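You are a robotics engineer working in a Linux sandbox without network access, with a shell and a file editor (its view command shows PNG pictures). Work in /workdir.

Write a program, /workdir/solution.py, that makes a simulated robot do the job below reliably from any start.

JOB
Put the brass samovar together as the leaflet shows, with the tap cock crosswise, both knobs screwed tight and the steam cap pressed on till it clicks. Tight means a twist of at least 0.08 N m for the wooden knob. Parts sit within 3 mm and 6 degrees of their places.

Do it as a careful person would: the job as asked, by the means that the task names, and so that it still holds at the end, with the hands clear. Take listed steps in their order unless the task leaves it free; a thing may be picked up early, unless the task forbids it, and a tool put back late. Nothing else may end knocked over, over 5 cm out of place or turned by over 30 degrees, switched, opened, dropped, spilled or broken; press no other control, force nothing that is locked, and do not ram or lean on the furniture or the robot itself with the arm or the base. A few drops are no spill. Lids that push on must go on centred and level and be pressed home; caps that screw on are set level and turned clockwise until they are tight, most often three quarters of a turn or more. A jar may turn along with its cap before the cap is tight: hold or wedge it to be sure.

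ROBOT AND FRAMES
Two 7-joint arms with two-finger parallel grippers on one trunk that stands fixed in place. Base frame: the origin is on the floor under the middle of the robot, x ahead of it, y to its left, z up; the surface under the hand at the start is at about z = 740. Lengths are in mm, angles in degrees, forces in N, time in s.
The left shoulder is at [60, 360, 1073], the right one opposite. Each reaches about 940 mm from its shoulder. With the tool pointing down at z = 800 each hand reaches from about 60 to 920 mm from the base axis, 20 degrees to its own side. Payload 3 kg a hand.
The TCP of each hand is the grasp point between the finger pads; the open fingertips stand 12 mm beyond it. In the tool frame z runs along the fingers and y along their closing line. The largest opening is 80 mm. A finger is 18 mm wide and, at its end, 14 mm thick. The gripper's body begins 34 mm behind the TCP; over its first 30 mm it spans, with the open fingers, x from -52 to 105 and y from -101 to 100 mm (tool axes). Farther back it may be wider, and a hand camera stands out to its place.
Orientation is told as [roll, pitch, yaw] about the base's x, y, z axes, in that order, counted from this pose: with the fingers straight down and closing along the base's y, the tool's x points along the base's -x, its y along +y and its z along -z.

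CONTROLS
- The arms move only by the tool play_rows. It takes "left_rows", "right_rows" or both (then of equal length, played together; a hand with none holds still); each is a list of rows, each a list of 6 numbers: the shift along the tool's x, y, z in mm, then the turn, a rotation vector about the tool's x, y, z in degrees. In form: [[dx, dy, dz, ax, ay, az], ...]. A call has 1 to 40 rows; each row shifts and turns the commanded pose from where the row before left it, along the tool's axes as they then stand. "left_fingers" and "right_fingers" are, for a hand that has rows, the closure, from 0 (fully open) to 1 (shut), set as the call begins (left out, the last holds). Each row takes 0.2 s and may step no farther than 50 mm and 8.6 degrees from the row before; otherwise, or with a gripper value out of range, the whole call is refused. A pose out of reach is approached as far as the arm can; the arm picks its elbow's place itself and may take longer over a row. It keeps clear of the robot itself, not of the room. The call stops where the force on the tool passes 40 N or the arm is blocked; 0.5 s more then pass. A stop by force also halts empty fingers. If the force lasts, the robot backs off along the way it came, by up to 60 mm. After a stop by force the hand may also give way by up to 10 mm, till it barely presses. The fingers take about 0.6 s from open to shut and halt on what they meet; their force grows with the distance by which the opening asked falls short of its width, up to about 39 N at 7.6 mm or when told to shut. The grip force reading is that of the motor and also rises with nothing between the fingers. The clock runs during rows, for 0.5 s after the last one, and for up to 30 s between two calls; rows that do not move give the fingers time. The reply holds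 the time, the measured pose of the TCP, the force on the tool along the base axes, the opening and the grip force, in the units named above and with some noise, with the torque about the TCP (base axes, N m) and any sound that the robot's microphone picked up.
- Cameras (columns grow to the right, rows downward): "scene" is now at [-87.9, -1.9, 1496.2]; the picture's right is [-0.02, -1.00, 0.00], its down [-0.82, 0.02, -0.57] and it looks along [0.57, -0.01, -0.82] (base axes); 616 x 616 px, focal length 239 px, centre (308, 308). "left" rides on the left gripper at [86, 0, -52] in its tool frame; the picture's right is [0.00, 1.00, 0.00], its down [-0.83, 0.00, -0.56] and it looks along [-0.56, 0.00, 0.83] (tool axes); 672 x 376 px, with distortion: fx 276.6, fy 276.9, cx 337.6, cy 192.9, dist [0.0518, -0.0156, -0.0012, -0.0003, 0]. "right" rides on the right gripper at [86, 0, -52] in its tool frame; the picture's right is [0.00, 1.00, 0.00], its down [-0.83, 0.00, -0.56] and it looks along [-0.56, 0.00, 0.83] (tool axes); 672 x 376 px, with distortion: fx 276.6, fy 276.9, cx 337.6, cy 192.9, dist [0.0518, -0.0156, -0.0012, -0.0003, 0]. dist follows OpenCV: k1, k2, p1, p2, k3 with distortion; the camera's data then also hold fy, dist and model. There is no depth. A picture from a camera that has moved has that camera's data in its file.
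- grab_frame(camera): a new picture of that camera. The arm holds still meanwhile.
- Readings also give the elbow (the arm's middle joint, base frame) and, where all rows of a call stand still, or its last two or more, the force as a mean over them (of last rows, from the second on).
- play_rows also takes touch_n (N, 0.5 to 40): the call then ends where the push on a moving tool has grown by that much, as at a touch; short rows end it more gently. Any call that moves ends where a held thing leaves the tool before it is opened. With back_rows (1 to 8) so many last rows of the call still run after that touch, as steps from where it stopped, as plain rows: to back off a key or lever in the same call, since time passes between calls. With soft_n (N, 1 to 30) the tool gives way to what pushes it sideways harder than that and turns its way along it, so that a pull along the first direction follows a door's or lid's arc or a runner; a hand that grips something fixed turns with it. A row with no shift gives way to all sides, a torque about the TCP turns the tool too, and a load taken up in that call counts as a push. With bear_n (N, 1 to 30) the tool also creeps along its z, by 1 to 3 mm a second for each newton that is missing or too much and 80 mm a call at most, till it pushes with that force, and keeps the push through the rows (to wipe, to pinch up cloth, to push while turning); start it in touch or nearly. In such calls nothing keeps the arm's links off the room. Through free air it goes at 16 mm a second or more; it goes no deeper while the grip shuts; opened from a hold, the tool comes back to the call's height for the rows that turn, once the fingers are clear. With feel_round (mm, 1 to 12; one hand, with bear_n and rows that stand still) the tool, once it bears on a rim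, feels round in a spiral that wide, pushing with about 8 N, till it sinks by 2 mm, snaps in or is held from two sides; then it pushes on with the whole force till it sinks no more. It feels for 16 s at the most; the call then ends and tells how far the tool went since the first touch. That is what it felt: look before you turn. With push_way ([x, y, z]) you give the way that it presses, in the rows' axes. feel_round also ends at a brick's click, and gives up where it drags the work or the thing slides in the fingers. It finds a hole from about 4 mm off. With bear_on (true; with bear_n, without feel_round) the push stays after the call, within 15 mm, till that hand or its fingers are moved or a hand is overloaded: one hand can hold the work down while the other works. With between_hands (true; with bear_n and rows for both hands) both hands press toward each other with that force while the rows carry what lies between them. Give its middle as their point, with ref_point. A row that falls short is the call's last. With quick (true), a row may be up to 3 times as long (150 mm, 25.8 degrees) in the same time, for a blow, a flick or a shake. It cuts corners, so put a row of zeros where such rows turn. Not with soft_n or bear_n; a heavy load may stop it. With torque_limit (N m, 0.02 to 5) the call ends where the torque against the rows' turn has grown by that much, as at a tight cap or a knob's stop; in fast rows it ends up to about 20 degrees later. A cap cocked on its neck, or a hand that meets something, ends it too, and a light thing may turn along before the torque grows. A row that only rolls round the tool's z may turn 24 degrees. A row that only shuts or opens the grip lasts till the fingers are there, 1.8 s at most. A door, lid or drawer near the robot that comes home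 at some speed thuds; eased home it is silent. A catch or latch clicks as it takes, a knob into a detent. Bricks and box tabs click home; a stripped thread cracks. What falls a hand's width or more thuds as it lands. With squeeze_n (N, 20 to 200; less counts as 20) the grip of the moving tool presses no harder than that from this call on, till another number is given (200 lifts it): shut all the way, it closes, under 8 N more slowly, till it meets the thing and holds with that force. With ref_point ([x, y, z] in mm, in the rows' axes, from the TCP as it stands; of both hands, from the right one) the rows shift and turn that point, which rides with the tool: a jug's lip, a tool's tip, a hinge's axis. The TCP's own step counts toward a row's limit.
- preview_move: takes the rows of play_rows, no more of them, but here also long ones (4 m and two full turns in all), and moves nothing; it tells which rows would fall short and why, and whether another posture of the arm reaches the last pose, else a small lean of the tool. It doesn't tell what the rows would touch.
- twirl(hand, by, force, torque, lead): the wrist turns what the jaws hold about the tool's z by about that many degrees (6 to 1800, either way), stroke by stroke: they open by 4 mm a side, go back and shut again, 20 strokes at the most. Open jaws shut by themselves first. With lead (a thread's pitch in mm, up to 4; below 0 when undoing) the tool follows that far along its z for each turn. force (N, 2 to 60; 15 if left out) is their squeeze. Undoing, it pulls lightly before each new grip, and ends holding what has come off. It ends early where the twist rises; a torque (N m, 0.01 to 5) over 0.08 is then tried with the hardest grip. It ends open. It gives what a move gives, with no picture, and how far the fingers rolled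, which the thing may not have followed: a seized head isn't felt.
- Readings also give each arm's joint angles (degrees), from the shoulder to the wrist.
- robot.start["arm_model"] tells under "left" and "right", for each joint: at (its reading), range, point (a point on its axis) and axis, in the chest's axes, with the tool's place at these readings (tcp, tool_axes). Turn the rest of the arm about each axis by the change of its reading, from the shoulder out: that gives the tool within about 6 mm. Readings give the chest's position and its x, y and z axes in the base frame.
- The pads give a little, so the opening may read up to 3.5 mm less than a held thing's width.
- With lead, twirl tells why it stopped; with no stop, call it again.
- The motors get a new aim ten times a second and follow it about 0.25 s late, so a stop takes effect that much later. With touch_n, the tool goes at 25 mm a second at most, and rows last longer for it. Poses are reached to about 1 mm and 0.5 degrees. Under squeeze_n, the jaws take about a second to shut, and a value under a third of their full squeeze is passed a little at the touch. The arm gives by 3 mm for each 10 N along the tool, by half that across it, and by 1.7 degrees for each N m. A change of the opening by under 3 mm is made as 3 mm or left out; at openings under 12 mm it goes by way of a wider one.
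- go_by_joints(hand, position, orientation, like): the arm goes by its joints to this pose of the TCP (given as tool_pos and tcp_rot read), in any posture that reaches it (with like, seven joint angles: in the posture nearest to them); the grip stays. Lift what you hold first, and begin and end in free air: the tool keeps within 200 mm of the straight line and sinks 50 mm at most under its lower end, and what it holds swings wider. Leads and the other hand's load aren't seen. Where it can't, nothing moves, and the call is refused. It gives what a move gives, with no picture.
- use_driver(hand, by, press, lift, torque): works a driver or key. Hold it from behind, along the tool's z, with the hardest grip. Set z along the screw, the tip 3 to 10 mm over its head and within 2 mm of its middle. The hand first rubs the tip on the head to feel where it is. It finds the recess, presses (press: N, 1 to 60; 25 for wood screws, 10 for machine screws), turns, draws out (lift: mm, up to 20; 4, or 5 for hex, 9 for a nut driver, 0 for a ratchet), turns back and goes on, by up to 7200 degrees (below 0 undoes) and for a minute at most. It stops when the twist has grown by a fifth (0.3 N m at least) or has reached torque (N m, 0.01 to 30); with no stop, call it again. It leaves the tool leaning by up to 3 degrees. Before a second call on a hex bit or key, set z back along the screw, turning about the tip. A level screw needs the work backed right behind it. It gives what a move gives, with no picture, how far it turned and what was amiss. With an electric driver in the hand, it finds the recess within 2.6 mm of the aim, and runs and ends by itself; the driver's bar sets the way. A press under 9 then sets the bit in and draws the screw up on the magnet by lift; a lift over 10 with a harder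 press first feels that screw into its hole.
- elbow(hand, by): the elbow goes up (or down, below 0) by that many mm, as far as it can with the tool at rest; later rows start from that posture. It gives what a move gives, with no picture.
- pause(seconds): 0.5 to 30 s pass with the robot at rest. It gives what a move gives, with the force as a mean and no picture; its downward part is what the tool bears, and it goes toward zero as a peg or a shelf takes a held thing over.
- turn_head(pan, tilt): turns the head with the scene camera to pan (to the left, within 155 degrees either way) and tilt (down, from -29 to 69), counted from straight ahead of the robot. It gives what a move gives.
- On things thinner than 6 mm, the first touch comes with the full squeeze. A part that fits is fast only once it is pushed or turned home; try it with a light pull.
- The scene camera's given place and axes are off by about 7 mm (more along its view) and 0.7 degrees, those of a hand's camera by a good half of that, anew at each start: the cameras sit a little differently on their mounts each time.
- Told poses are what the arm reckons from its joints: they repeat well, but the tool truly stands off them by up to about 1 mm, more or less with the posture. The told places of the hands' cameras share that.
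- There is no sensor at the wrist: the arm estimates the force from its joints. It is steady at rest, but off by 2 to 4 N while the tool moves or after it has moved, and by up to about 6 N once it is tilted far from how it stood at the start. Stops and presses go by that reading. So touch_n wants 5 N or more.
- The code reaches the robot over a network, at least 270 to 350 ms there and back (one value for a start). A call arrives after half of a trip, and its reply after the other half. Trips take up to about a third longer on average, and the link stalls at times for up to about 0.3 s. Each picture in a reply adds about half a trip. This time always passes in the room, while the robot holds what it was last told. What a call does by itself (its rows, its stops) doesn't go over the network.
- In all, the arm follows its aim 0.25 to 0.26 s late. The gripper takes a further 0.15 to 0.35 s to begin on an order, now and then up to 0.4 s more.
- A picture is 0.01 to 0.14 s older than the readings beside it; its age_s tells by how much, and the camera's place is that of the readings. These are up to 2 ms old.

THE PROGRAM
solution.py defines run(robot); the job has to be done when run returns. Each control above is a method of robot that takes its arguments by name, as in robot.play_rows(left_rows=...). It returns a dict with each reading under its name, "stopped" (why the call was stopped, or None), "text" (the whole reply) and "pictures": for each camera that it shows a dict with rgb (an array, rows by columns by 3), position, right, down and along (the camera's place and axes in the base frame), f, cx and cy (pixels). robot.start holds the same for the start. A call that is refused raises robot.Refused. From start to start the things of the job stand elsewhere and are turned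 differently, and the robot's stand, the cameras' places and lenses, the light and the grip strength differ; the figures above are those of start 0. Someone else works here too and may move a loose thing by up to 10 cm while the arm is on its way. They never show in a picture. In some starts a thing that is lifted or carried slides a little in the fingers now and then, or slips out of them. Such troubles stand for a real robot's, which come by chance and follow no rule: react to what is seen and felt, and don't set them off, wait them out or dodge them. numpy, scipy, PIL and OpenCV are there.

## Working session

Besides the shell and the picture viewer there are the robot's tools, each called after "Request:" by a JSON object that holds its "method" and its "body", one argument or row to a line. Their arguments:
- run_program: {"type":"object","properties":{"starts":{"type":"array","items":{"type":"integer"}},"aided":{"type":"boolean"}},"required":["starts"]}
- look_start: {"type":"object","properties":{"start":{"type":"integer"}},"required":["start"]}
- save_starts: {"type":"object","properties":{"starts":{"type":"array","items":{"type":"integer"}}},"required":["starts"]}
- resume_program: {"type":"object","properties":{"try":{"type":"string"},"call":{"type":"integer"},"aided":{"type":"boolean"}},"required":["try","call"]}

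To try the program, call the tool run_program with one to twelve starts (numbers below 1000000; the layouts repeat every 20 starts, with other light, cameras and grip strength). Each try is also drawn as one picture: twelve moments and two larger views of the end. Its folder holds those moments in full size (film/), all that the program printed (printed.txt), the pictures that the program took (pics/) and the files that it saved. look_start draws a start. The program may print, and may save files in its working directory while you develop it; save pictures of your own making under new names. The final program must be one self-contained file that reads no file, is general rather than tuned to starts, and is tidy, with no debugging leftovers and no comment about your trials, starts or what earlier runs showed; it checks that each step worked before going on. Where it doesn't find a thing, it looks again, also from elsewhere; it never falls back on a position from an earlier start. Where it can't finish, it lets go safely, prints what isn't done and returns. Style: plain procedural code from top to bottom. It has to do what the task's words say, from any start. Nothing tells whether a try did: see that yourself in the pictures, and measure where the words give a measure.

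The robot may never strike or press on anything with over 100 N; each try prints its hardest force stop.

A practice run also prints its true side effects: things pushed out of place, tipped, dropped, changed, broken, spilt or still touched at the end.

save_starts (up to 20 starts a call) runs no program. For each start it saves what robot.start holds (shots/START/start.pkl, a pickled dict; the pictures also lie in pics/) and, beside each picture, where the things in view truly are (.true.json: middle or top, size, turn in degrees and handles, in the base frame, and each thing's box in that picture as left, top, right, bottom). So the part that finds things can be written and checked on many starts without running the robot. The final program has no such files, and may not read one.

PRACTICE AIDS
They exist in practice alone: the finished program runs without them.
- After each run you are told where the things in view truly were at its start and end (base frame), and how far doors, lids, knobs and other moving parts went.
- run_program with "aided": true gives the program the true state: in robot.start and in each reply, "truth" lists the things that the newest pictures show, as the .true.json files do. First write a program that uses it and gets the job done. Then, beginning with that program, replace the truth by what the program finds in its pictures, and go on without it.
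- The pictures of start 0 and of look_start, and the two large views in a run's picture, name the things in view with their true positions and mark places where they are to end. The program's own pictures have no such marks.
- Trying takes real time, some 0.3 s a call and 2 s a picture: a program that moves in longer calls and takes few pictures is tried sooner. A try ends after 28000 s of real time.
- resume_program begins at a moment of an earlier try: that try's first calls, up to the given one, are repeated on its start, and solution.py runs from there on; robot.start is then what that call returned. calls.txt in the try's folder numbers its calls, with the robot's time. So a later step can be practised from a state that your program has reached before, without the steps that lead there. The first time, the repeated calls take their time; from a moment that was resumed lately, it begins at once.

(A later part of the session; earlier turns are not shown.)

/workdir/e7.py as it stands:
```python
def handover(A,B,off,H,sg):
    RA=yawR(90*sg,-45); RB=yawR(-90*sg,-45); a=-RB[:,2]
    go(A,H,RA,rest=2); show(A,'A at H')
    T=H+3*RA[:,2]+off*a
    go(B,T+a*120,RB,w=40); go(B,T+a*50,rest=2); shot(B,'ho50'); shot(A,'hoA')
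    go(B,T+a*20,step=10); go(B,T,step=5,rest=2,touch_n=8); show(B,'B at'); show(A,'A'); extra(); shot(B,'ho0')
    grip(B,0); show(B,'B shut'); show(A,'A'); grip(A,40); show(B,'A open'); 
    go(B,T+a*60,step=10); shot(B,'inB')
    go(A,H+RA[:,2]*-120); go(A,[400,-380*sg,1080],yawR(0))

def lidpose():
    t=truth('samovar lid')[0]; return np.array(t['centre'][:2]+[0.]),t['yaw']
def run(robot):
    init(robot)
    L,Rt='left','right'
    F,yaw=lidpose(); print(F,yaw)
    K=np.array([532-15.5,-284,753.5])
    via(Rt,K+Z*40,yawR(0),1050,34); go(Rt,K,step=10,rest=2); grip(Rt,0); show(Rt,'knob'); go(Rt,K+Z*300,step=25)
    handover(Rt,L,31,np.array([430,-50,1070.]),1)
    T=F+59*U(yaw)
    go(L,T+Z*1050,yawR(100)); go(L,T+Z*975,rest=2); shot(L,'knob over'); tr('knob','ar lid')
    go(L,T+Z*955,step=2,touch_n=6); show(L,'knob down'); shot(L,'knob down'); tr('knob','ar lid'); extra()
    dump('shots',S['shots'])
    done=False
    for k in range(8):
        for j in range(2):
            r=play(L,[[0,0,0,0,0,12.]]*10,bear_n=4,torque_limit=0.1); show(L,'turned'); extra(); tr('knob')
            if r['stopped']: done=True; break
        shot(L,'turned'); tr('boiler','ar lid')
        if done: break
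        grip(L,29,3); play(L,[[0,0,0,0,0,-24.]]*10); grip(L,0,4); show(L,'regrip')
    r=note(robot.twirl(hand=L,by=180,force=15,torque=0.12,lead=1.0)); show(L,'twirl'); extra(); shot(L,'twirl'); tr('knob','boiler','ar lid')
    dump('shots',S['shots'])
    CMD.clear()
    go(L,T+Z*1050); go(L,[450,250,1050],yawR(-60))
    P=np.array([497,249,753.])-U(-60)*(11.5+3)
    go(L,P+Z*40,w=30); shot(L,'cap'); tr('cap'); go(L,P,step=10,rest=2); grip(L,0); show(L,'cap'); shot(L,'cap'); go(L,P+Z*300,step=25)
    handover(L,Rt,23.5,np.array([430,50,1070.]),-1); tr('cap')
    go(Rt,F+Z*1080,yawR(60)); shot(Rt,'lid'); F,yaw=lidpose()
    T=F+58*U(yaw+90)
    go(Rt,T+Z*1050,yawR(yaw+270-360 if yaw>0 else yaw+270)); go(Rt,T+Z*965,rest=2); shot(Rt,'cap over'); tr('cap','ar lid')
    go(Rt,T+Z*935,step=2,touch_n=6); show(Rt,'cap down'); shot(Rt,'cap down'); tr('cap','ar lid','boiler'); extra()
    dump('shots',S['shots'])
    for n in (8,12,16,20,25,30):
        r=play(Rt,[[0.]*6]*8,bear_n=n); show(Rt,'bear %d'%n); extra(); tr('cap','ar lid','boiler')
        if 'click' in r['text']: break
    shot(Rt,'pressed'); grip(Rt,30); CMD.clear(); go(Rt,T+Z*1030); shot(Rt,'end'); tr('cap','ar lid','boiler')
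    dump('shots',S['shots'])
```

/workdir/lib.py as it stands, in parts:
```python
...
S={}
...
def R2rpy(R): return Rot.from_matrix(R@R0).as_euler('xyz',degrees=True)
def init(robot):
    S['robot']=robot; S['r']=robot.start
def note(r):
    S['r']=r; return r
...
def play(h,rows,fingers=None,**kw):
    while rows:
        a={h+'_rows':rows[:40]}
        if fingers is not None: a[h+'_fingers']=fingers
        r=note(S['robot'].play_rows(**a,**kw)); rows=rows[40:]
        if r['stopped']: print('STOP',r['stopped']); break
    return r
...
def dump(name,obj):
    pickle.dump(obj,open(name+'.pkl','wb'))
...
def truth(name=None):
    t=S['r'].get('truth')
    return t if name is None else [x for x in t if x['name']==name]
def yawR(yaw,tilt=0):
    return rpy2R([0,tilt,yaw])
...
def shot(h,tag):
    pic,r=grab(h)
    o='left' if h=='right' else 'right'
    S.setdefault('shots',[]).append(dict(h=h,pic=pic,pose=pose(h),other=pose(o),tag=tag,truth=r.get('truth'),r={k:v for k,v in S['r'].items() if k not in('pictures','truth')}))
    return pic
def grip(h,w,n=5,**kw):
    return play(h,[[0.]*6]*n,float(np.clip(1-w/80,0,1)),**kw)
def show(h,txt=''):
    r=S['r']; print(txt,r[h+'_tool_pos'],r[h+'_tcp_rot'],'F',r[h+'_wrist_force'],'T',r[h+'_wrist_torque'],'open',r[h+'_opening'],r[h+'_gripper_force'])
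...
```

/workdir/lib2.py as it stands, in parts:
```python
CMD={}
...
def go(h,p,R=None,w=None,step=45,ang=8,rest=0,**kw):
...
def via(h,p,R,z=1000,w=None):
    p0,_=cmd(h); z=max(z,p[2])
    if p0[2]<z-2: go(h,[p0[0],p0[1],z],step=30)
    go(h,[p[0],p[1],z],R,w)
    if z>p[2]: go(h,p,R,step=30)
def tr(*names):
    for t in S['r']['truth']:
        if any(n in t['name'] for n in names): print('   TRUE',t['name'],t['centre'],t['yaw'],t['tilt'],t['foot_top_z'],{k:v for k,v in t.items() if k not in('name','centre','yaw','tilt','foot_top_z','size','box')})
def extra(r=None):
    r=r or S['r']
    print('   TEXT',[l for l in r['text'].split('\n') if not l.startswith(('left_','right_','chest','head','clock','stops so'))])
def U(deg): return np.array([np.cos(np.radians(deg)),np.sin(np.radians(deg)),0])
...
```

View /tmp/m.png

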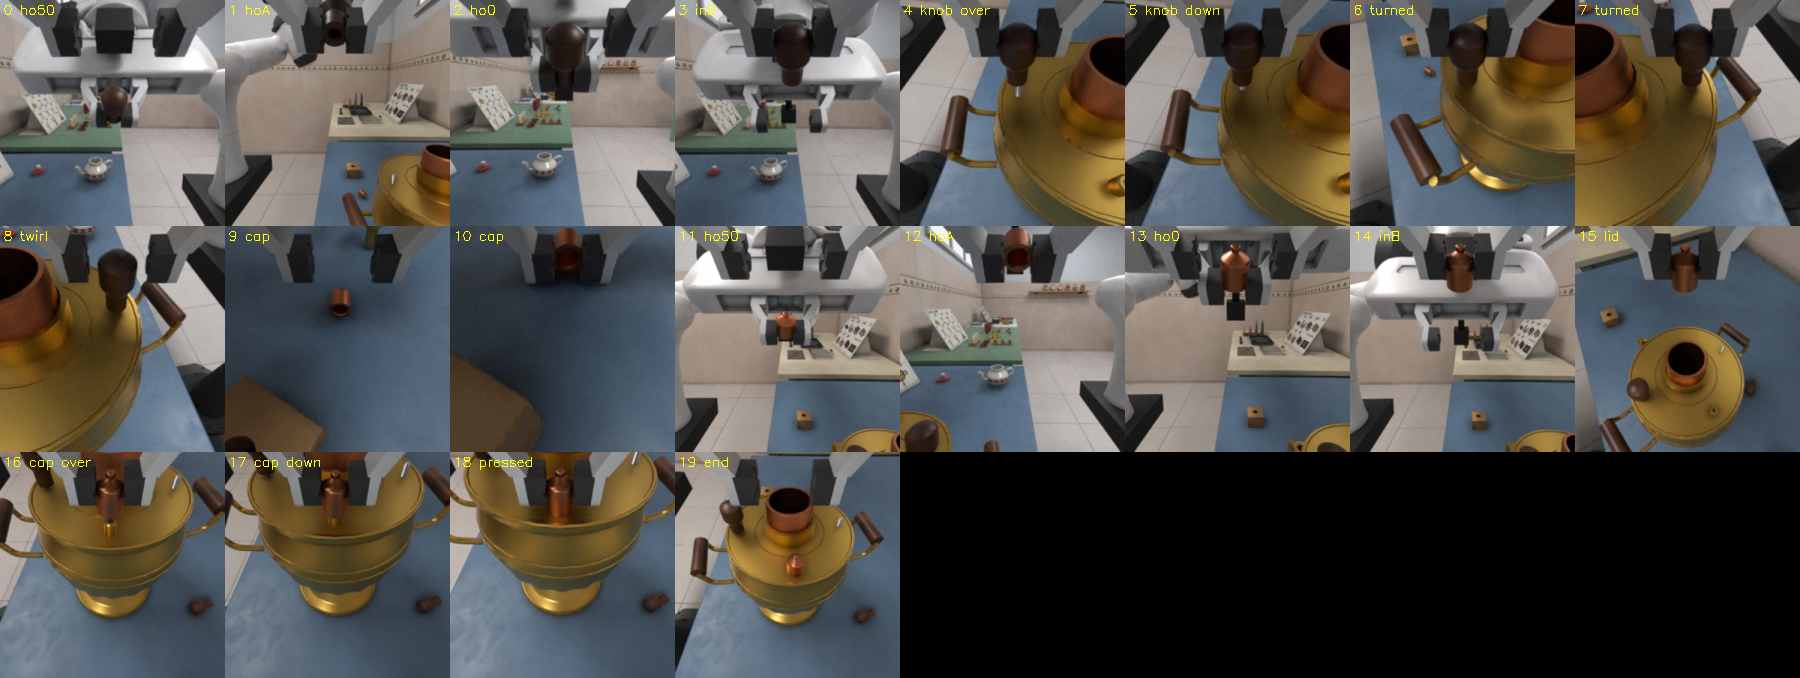

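```bash
cd /workdir
python3 - <<'E'
s=open('e5.py').read()
s=s[:s.index('def run')]
s=s.replace("shot(B,'ho50'); shot(A,'hoA')","pass").replace("shot(B,'ho0')","").replace("shot(B,'inB')","")
s+='''
def lidpose():
    t=truth('samovar lid')[0]; return np.array(t['centre'][:2]+[0.]),t['yaw']
def still(h,txt):
    play(h,[[0.]*6]*2); show(h,txt)
def run(robot):
    init(robot)
    L,Rt='left','right'
    F,yaw=lidpose(); print(F,yaw)
    K=np.array([532-15.5,-284,753.5])
    via(Rt,K+Z*40,yawR(0),1050,34); go(Rt,K,step=10,rest=2); grip(Rt,0); go(Rt,K+Z*300,step=25)
    handover(Rt,L,31,np.array([430,-50,1070.]),1)
    T=F+59*U(yaw)
    go(L,T+Z*1050,yawR(0)); go(L,T+Z*975,rest=2); 
    go(L,T+Z*955,step=2,touch_n=6); show(L,'knob down'); 
    play(L,[[0.]*6]*8,bear_n=6); show(L,'bear'); still(L,'after'); still(L,'after'); tr('knob')
    for k in range(8):
        r=note(robot.twirl(hand=L,by=360,force=15,torque=0.12,lead=1.0)); show(L,'twirl'); extra(); tr('knob','ar lid'); print(r['clock'])
        if r['fingers rolled']<355: break
    still(L,'after')
    shot(L,'twirl'); tr('boiler')
    CMD.clear()
    go(L,T+Z*1050); show(L,'up'); CMD.clear(); go(L,[450,250,1050],yawR(-60))
    P=np.array([497.5,248,753.])-U(-60)*(11.5+3)
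    go(L,P+Z*40,w=30); go(L,P,step=10,rest=2); grip(L,0); show(L,'cap'); go(L,P+Z*300,step=25)
    handover(L,Rt,23.5,np.array([430,50,1070.]),-1); tr('cap')
    go(Rt,F+Z*1080,yawR(60)); shot(Rt,'lid'); F,yaw=lidpose()
    T=F+58*U(yaw+90)
    go(Rt,T+Z*1050,yawR(yaw+270-360 if yaw>0 else yaw+270)); go(Rt,T+Z*965,rest=2); 
    go(Rt,T+Z*935,step=2,touch_n=6); show(Rt,'cap down'); 
    for n in (10,20,28):
        r=play(Rt,[[0.]*6]*8,bear_n=n); show(Rt,'bear %d'%n); extra(); tr('cap','ar lid','boiler'); still(Rt,'after')
        if 'snap' in r['text']: break
    still(Rt,'after'); tr('ar lid')
    play(Rt,[[0,0,-1,0,0,0]]+[[0.]*6]*2); show(Rt,'1 up'); tr('ar lid')
    grip(Rt,24); show(Rt,'opened'); tr('ar lid'); CMD.clear(); go(Rt,T+Z*1030); show(Rt,'up'); shot(Rt,'end'); tr('cap','ar lid','boiler')
    CMD.clear()
    for name,p,yw,w,zs,zd in [('crown',[634.3,-168.6,770],-10,80,1010,960),('teapot',[492.8,-455.9,815],28,70,1080,1020),('tlid',[717.4,-494.9,766],0,35,1100,1040)]:
        p=np.array(p,float)
        via(Rt,p+Z*40,yawR(yw),1120,w); go(Rt,p,step=10,rest=2); grip(Rt,0); show(Rt,name)
        via(Rt,F+Z*zs,yawR(yw),zs+10); go(Rt,F+Z*zs,rest=2)
        go(Rt,F+Z*zd,step=3,touch_n=6); show(Rt,name+' down'); tr('crown','teapot'); grip(Rt,w); CMD.clear(); go(Rt,F+Z*1140); shot(Rt,name); tr('crown','teapot','boiler')
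    dump('shots',S['shots'])
'''
open('e7.py','w').write(s)
E
cat lib.py lib2.py e7.py > solution.py
```

```text
(no output)
```

Request:
{"method": "resume_program", "body": {
  "try": "runs/008_start24",
  "call": 89,
  "aided": true
}}

```text
start 24: the program ran to its end; ended at 522 s after 98 calls; force stops 6, the hardest at 86 N; side effects: none; picture: runs/011_start24/film.png
truly, at the start (base frame, mm): samovar foot middle [555.0, 36.0, 771.0], turned 170.0 degrees; fire grate middle [495.0, 243.0, 753.0], turned 90.0 degrees; samovar boiler middle [701.0, 287.0, 824.0], turned -86.0 degrees; tap cock middle [515.0, 153.0, 769.0], turned 86.0 degrees; samovar lid middle [680.0, -321.0, 754.0], turned -86.0 degrees; samovar crown middle [634.0, -168.0, 760.0], turned -55.0 degrees; small teapot middle [496.0, -454.0, 776.0], turned -152.0 degrees; small teapot lid middle [717.0, -495.0, 755.0], turned 155.0 degrees; wooden knob middle [698.0, -11.0, 751.0], turned -160.0 degrees; wooden knob middle [681.0, -55.0, 751.0], turned 0.0 degrees; steam cap middle [458.0, 142.0, 748.0], turned 179.0 degrees; leaflet middle [940.0, -293.0, 873.0], turned -103.0 degrees
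truly, at the end (base frame, mm): samovar foot middle [616.0, -164.0, 771.0], turned 174.0 degrees; fire grate middle [623.0, -170.0, 786.0], turned -55.0 degrees; samovar boiler middle [575.0, -295.0, 855.0], turned 151.0 degrees; tap cock middle [478.0, 192.0, 749.0], turned 3.0 degrees; samovar lid middle [555.0, -346.0, 822.0], turned 148.0 degrees; samovar crown middle [583.0, 160.0, 769.0], turned -56.0 degrees; small teapot middle [496.0, -454.0, 776.0], turned -152.0 degrees; small teapot lid middle [717.0, -495.0, 755.0], turned 155.0 degrees; wooden knob middle [697.0, -6.0, 751.0], turned 172.0 degrees; wooden knob middle [498.0, -329.0, 832.0], turned 138.0 degrees; steam cap middle [498.0, 247.0, 748.0], turned -154.0 degrees
1, -10.4, 952.5] [4.7, -2.0, -9.7] F [-0.1, 0.1, 3.3] T [0.74, -0.26, 0.08] open 56.0 32.7
go err right [ 556.  -11. 1090.] [ -0.8   0.6 -62.7] 0.9
go err right [ 557.   36. 1090.] [ -0.5   0.6 -62.9] 0.9
go err right [ 557.   36. 1080.] [ -0.5   0.4 -63.5] 0.9
go err right [ 557.   36. 1080.] [ -0.4   0.3 -63.2] 0.9
go err right [ 557.   36. 1020.] [ -1.   -0.4 -62.8] 0.9
teapot down [556.0, 35.6, 957.2] [-0.8, 0.4, 28.2] F [-0.1, 0.1, 0.0] T [0.06, -0.16, 0.27] open 56.0 32.8
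   TRUE samovar crown [553.0, 34.0, 971.0] -18.0 2 [949.0, 992.0] {}
   TRUE small teapot [496.0, -454.0, 776.0] -152.0 0 [740.0, 812.0] {}
   TRUE small teapot lid [717.0, -495.0, 755.0] 155.0 0 [740.0, 770.0] {}
go err right [ 557.   36. 1140.] [  -0.4   -0.4 -100.3] 0.1
   TRUE samovar boiler [554.0, -141.0, 855.0] -177.0 83 [706.0, 1005.0] {}
   TRUE samovar crown [583.0, 160.0, 769.0] -56.0 87 [728.0, 811.0] {}
   TRUE small teapot [496.0, -454.0, 776.0] -152.0 0 [740.0, 812.0] {}
   TRUE small teapot lid [717.0, -495.0, 755.0] 155.0 0 [740.0, 770.0] {}
go err right [ 717. -495. 1120.] [-153.9  507.8  -81.3] 26.9
STOP stopped in row 11 (right hand): the force on the tool passed its limit at 48 N (the readings are from after the stop); the commanded pose is now the measured one
STOP stopped in row 24 (right hand): the force on the tool passed its limit at 40 N (the readings are from after the stop); the commanded pose is now the measured one
tlid [633.4, -183.2, 817.0] [0.4, -0.2, 26.7] F [3.5, -4.6, 11.8] T [0.28, 0.24, -0.08] open 12.0 33.6
go err right [ 630. -182. 1110.] [-1.8 -0.9  1.7] 0.4
go err right [ 557.   36. 1110.] [ 28.4 -90.5   1.9] 11.1
go err right [ 557.   36. 1100.] [ 27.8 -89.9   1.6] 11.2
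go err right [ 557.   36. 1100.] [ 28.2 -90.2   1.6] 11.2
go err right [ 557.   36. 1040.] [ 28.9 -89.9   1.2] 11.1
tlid down [585.9, -53.9, 1041.2] [0.1, -0.4, 11.1] F [0.2, -1.1, 0.8] T [0.2, -0.18, 0.17] open 0.0 25.8
   TRUE samovar crown [583.0, 160.0, 769.0] -56.0 87 [728.0, 811.0] {}
   TRUE small teapot [496.0, -454.0, 776.0] -152.0 0 [740.0, 812.0] {}
   TRUE small teapot lid [717.0, -495.0, 755.0] 155.0 0 [740.0, 770.0] {}
go err right [ 557.   36. 1140.] [ 23.4 -73.7 -80.8] 0.0
   TRUE samovar boiler [575.0, -295.0, 855.0] 151.0 83 [706.0, 1005.0] {}
   TRUE samovar crown [583.0, 160.0, 769.0] -56.0 87 [728.0, 811.0] {}
   TRUE small teapot [496.0, -454.0, 776.0] -152.0 0 [740.0, 812.0] {}
   TRUE small teapot lid [717.0, -495.0, 755.0] 155.0 0 [740.0, 770.0] {}
```

```bash
cd /workdir; d=$(ls -d runs/* | tail -1); cut -c1-330 $d/printed.txt | grep -v -e ', 751.0\]' -e '^A' -e '^B' | sed -e "s/\"[a-z]* joints allow[^\"]*\",\?//" | grep -v 'TEXT \[\]' | head -75
```

```text
[555.  38.   0.] -177.0
STOP stopped in row 9 (left hand): the force on the tool changed by as much as was asked; the commanded pose now lies on the row's line, as far along as the tool got
knob down [496.1, 34.9, 962.7] [0.4, 0.1, -0.2] F [0.1, 0.4, 0.8] T [0.11, 0.09, 0.02] open 19.2 32.1
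bear [496.1, 34.9, 962.7] [0.4, 0.1, -0.1] F [-0.7, 1.7, 5.7] T [0.15, 0.12, 0.06] open 19.2 32.5
after [496.2, 34.9, 962.6] [0.2, 0.1, -0.2] F [-1.5, 2.5, 8.2] T [0.22, 0.12, 0.05] open 19.2 32.8
after [496.2, 34.9, 962.6] [0.2, 0.1, -0.1] F [-1.5, 2.4, 8.2] T [0.22, 0.13, 0.06] open 19.2 32.6
   TRUE wooden knob [496.0, 35.0, 946.0] 20.0 0 [929.0, 964.0] {}
twirl [497.6, 34.4, 961.8] [-0.3, -0.1, -180.0] F [0.8, 1.2, 0.0] T [-0.11, 0.1, 0.08] open 31.6 0.1
   TEXT ['fingers rolled: 360.0', 'strokes: 3']
   TRUE samovar lid [555.0, 36.0, 927.0] -178.0 0 [913.0, 942.0] {}
   TRUE wooden knob [497.0, 35.0, 946.0] 21.0 0 [928.0, 963.0] {}
260.9
twirl [498.2, 35.6, 961.0] [-0.4, 0.2, 179.5] F [1.5, 1.3, 0.2] T [-0.09, 0.11, -0.02] open 31.6 0.1
   TEXT ['fingers rolled: 360.0', 'strokes: 4']
   TRUE samovar lid [556.0, 36.0, 927.0] -180.0 0 [913.0, 942.0] {}
   TRUE wooden knob [498.0, 36.0, 945.0] 21.0 0 [927.0, 962.0] {}
290.1
twirl [498.3, 36.3, 959.8] [-0.3, 0.7, 179.3] F [1.3, 0.8, 0.0] T [0.07, 0.1, -0.04] open 31.6 0.0
   TEXT ['fingers rolled: 360.0', 'strokes: 4']
   TRUE samovar lid [556.0, 35.0, 927.0] 179.0 0 [913.0, 942.0] {}
   TRUE wooden knob [498.0, 36.0, 944.0] 21.0 0 [927.0, 962.0] {}
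319.1
twirl [499.2, 37.4, 959.2] [-0.7, 0.3, 178.9] F [1.1, 0.2, -0.9] T [0.04, 0.12, -0.01] open 31.6 0.0
   TEXT ['fingers rolled: 360.0', 'strokes: 4']
   TRUE samovar lid [557.0, 36.0, 927.0] 178.0 0 [913.0, 942.0] {}
   TRUE wooden knob [499.0, 37.0, 943.0] 29.0 0 [926.0, 961.0] {}
349.2
twirl [499.4, 38.1, 958.3] [-0.3, -0.4, 88.6] F [1.4, 0.7, 0.4] T [0.06, 0.19, 0.07] open 31.6 0.0
   TEXT ['stopped: the force on the tool passed its limit at 40 N (the readings are from after the stop); the commanded pose is now the measured one', 'fingers rolled: 270.0', 'strokes: 3']
   TRUE samovar lid [557.0, 35.0, 927.0] 176.0 0 [913.0, 942.0] {}
   TRUE wooden knob [499.0, 38.0, 943.0] 120.0 0 [925.0, 960.0] {}
367.6
after [499.2, 38.0, 958.7] [-0.4, -0.4, 88.6] F [0.4, 0.6, 0.2] T [-0.01, 0.11, 0.01] open 20.6 0.0
   TRUE samovar boiler [545.0, 74.0, 878.0] -164.0 0 [794.0, 962.0] {}
up [496.3, 35.0, 1049.6] [-0.4, -0.4, 88.6] F [0.9, 1.1, 0.2] T [0.04, 0.16, -0.02] open 20.6 0.0
go err left [ 450.  250. 1050.] [  38.4 -182.5    0.6] 127.0
STOP stopped in row 5 (left hand): the force on the tool passed its limit at 50 N (the readings are from after the stop); the commanded pose is now the measured one
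go err left [490. 261. 753.] [ -20.1 -172.4  180.4] 1.6
cap [472.4, 90.1, 929.6] [-1.8, -0.6, 68.3] F [-3.6, 1.6, 20.1] T [-0.44, -0.66, -0.01] open 0.0 22.7
go err left [ 490.  261. 1053.] [ -16.9 -172.   168.7] 1.0
go err left [ 430.   50. 1070.] [ 40.7  32.3 151.6] 154.8
go err left [ 430.  135. 1155.] [ 37.  -53.5  96.2] 154.8
go err left [ 400.  380. 1080.] [  19.5 -432.5  242.2] 119.1
   TRUE steam cap [498.0, 247.0, 748.0] -154.0 89 [737.0, 759.0] {}
go err right [ 555.   38. 1080.] [-89.7 -35.8  33.3] 38.5
go err right [ 551.  -22. 1050.] [-66.4  -8.9   7.9] 38.3
go err right [551. -22. 965.] [-62.6  36.6  21.6] 38.2
STOP stopped in row 13 (right hand): the force on the tool changed by as much as was asked; the commanded pose now lies on the row's line, as far along as the tool got
cap down [489.7, 27.2, 968.1] [-12.0, -30.1, 108.1] F [-0.2, -0.5, -1.4] T [0.28, -0.18, 0.24] open 0.0 24.6
bear 10 [490.1, 29.5, 967.8] [-12.3, -30.4, 108.3] F [-4.2, -2.5, 9.7] T [0.32, -0.33, 0.14] open 0.0 25.0
   TRUE samovar boiler [546.0, 75.0, 878.0] -166.0 0 [794.0, 962.0] {}
   TRUE samovar lid [557.0, 37.0, 927.0] 172.0 0 [913.0, 942.0] {}
   TRUE steam cap [498.0, 247.0, 748.0] -154.0 89 [737.0, 759.0] {}
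after [490.1, 29.5, 967.8] [-12.3, -30.4, 108.3] F [-4.2, -2.4, 9.6] T [0.32, -0.31, 0.14] open 0.0 24.6
bear 20 [490.5, 31.5, 967.5] [-12.8, -30.5, 108.5] F [-7.5, -5.8, 20.0] T [0.57, -0.44, 0.14] open 0.0 24.6
   TRUE samovar boiler [547.0, 75.0, 878.0] -167.0 0 [794.0, 962.0] {}
   TRUE samovar lid [557.0, 37.0, 927.0] 171.0 0 [913.0, 942.0] {}
   TRUE steam cap [498.0, 247.0, 748.0] -154.0 89 [737.0, 759.0] {}
after [490.6, 31.5, 967.5] [-12.8, -30.5, 108.5] F [-7.3, -5.9, 20.1] T [0.57, -0.44, 0.15] open 0.0 24.1
bear 28 [490.1, 33.3, 967.5] [-13.1, -30.6, 108.8] F [-9.6, -6.7, 28.7] T [0.52, -0.54, 0.1] open 0.0 24.8
   TRUE samovar boiler [547.0, 76.0, 878.0] -168.0 0 [793.0, 963.0] {}
   TRUE samovar lid [556.0, 38.0, 928.0] 170.0 0 [912.0, 943.0] {}
   TRUE steam cap [498.0, 247.0, 748.0] -154.0 89 [737.0, 759.0] {}
after [490.2, 33.3, 967.4] [-13.1, -30.6, 108.8] F [-9.3, -6.7, 28.6] T [0.53, -0.53, 0.11] open 0.0 24.5
after [490.2, 33.3, 967.4] [-13.1, -30.6, 108.8] F [-9.1, -6.6, 28.6] T [0.54, -0.54, 0.08] open 0.0 24.8
   TRUE samovar lid [556.0, 38.0, 928.0] 170.0 0 [913.0, 943.0] {}
1 up [491.2, 33.2, 967.4] [-13.1, -30.5, 108.9] F [-6.2, -3.3, 27.2] T [0.25, -0.38, 0.11] open 0.0 24.6
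   TRUE samovar lid [557.0, 37.0, 928.0] 169.0 0 [913.0, 942.0] {}
opened [491.1, 33.3, 967.4] [-13.1, -30.6, 108.9] F [-1.3, 0.7, 0.0] T [0.19, -0.18, -0.04] open 24.0 0.1
   TRUE samovar lid [557.0, 37.0, 927.0] 168.0 0 [913.0, 942.0] {}
go err right [ 551.  -22. 1030.] [-0.4 -0.  -9.8] 1.3
up [550.5, -21.7, 1020.2] [-11.8, -30.1, 107.9] F [-0.7, 0.6, -1.2] T [-0.09, -0.12, 0.07] open 24.0 0.1
   TRUE samovar boiler [548.0, 76.0, 878.0] -169.0 0 [794.0, 962.0] {}
   TRUE samovar lid [557.0, 37.0, 927.0] 168.0 0 [913.0, 942.0] {}
   TRUE steam cap [498.0, 247.0, 748.0] -154.0 89 [737.0, 759.0] {}
```

```bash
cd /workdir
cat > t.py <<'E'
import pickle
from lib import *
np.set_printoptions(suppress=True,precision=0,linewidth=170)
def swivel(h,E,W):
    Sh=np.array([60,360 if h=='left' else -360,1073.]); d=(W-Sh)/np.linalg.norm(W-Sh)
    up=np.array([0,0,1.])-d*d[2]; up/=np.linalg.norm(up); e=E-Sh
    return np.degrees(np.arctan2(e@np.cross(up,d),e@up))
st=pickle.load(open('shots/4/start.pkl','rb'))
def fk(h,q):
    m=st['arm_model'][h]; R=np.eye(3); t=np.zeros(3); pts=[]
    for a,p,ax,qq in zip(m['at'],m['point'],m['axis'],q):
        p=np.array(p); pts.append(R@p+t+[0,0,1073])
        Q=Rot.from_rotvec(np.array(ax)*np.radians(qq-a)).as_matrix(); t=t+R@(p-Q@p); R=R@Q
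    return pts,R@np.array(m['tcp'])+t+[0,0,1073]
m=st['arm_model']['left']; P=np.array(m['point']); print([np.linalg.norm(P[i]-P[i+1]).round(1) for i in range(6)],np.linalg.norm(P[3]-P[0]),np.linalg.norm(P[6]-m['tcp']))
sh=pickle.load(open('runs/004_start4/shots.pkl','rb'))
for s in sh[:12]+sh[20:30:2]+sh[30:45]+sh[55:]:
    pts,t=fk(s['h'],s['q']); print(s['h'][0],s['pose'][0],R2rpy(s['pose'][1])[1:],np.array(s['q']),'sw',round(swivel(s['h'],pts[3],pts[4])))
for f in ['runs/010_start24/shots.pkl','runs/008_start24/shots.pkl']:
  for s in pickle.load(open(f,'rb'))[::2]:
    q=s['r'][s['h']+'_joint angles']; pts,t=fk(s['h'],q); print(s['h'][0],s['pose'][0],R2rpy(s['pose'][1])[1:],np.array(q),'sw',round(swivel(s['h'],pts[3],pts[4])),s['tag'])
E
python3 t.py
```

```text
[np.float64(0.0), np.float64(316.0), np.float64(82.5), np.float64(392.7), np.float64(0.0), np.float64(138.5)] 326.6226875157327 100.0000499999875
r [554.  37. 907.] [ 0. -0.] [ 22.  27.  18. 108. -11.  47.  46.] sw -8
r [554.  38. 907.] [ -0. -60.] [ 32.  26.   8. 108.  -5.  46. 102.] sw -3
r [554.  35. 907.] [ 0. 60.] [ 14.  28.  27. 108. -17.  48. -10.] sw -12
r [607.  36. 897.] [25.  0.] [20. 49. 19. 71. -0. 83. 35.] sw -14
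r [505.  36. 897.] [-22.  -0.] [ 39.  18.   2. 126. -40.  24.  77.] sw -1
r [ 682. -321.  873.] [0. 0.] [  7.  28.  -4. 111.   2.  41.   2.] sw 2
r [ 681. -322.  874.] [ -0. -60.] [ 17.  28. -14. 111.  10.  41.  57.] sw 6
r [ 681. -319.  873.] [-0. 60.] [ -4.  28.   8. 111.  -5.  41. -53.] sw -4
r [ 732. -322.  862.] [25.  0.] [ 4. 54. -2. 64.  3. 87.  1.] sw 2
r [ 638. -322.  866.] [-22.   0.] [ 10.  20.  -6. 135.   0.   2.   5.] sw 2
r [ 655. -169.  847.] [ 0. -0.] [ 19.  31.  -2. 110.   1.  39.  17.] sw 1
r [ 644. -185.  849.] [ -0. -60.] [ 29.  29. -13. 114.  10.  38.  70.] sw 6
r [ 738. -496.  838.] [-0. -0.] [  2.  43. -15.  93.  14.  46. -20.] sw 10
r [ 728. -477.  837.] [-0. 60.] [ -6.  39.  -5.  97.   5.  43. -73.] sw 3
r [ 704. -496.  839.] [-22.   0.] [-14.  33.   4. 117.  16.   9. -27.] sw -2
r [700. -51. 833.] [ -0. -60.] [31. 46. -7. 87.  6. 48. 82.] sw 5
r [727. -29. 832.] [17. 20.] [23. 76.  8. 29. -3. 92.  7.] sw -8
l [552.  36. 907.] [0. 0.] [ 15.  20.  19. 118. -10.  43.  40.] sw 7
l [554.  38. 908.] [  0. -60.] [  6.  22.  28. 118. -15.  43. -17.] sw 10
l [554.  34. 908.] [ 0. 60.] [ 25.  20.   9. 118.  -4.  42.  96.] sw 3
l [606.  36. 897.] [25. -0.] [11. 42. 21. 84. -2. 79. 30.] sw 14
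l [506.  36. 896.] [-22.   0.] [ 29.  13.   6. 135. -46.  19.  76.] sw 1
l [515. 244. 832.] [0. 0.] [ 16.  14.  -2. 143.   1.  23.  14.] sw 0
l [505. 225. 833.] [ -0. -60.] [  7.  13.   9. 144.  -4.  23. -40.] sw 2
l [504. 260. 832.] [-0. 60.] [ 25.  12. -11. 146.   5.  22.  69.] sw -2
l [548. 242. 816.] [25.  0.] [ 12.  28.   0. 117.   6.  59.   8.] sw 0
l [483. 242. 834.] [-22.  -0.] [ 58.  16. -45. 159. -23. -13.  40.] sw -12
l [530. 152. 862.] [0. 0.] [ 43.  16. -19. 135.  10.  31.  17.] sw -5
l [523. 140. 862.] [ -0. -60.] [ 34.  15.  -8. 135.   4.  31. -38.] sw -2
l [522. 166. 862.] [ 0. 60.] [ 51.  15. -27. 137.  14.  31.  73.] sw -7
l [567. 153. 847.] [25. -0.] [ 33.  32. -15. 107.  17.  67.   9.] sw -8
l [495. 153. 861.] [-22.   0.] [ 71.  14. -46. 152. -22.  -1.  50.] sw -10
l [ 667.  288. 1050.] [-0.  0.] [ 123.  -34. -104.  104.  -36.   70.   30.] sw 36
l [ 684.  316. 1050.] [ -0. -60.] [121. -46. -98.  99. -46.  78. -28.] sw 49
l [ 684.  258. 1051.] [ 0. 60.] [ 135.  -30. -116.  100.  -29.   69.   87.] sw 28
l [ 744.  284. 1050.] [22.  5.] [163. -71. -96.  36. -64. 123.  28.] sw 78
l [ 599.  286. 1025.] [-22.   0.] [102. -76. -76. 132. -89.  79.  58.] sw 80
l [ 429.    9. 1125.] [-45. -90.] [118. -71. -72. 140. -54.  43. -15.] sw 74 ho50
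l [ 429.  -26. 1090.] [-45. -90.] [124. -67. -79. 139. -58.  36. -12.] sw 69 ho0
l [496.  35. 975.] [  0. 100.] [ 142.  -82.  -80.  120.  -78.   95. -178.] sw 87 knob over
l [496.  35. 964.] [ 0. 68.] [ 142.  -88.  -79.  120.  -82.   99. -209.] sw 93 turned
l [496.  35. 963.] [   0. -102.] [140. -49. -94. 122. -54.  67. -29.] sw 50 twirl
l [490. 261. 752.] [ -0. -60.] [ 120.  -57. -119.  138.  -85.   47.    6.] sw 50 cap
l [ 430.   51. 1070.] [-45. -90.] [109. -72. -78. 147. -55.  38. -21.] sw 73 hoA
r [ 429.  -12. 1126.] [-45.  90.] [ 48. -20. -11. 140.  51.  41. -88.] sw -4 inB
r [556. -22. 965.] [-0. 92.] [ 35.  16.  -1. 114.   0.  50. -58.] sw 0 cap over
r [557. -21. 942.] [-0. 92.] [ 35.  18.  -0. 115.   0.  46. -58.] sw 0 pressed
r [ 540. -280.  953.] [ 0. -0.] [  2.  -0.   7. 138.  -0.  42.  10.] sw 0 knob
l [555. 159. 902.] [-25. -90.] [114. -73. -97. 130. -67.  52. -34.] sw 72 cock over
l [555. 188. 935.] [-25. -90.] [109. -73. -92. 131. -63.  56. -38.] sw 73 cock in
```

```bash
cd /workdir; ls; ls runs
```

```text
cal1.py
cal4.pkl
e1.py
e2.py
e3.py
e4.py
e5.py
e6.py
e7.py
lib.py
lib2.py
montage.py
pics
prof.py
runs
shots
solution.py
start0
t.py
view1.py
view2.py
vis.py
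002_start1
003_start1
004_start4
005_start4
006_start24
007_start24
008_start24
009_start24
010_start24
011_start24
```

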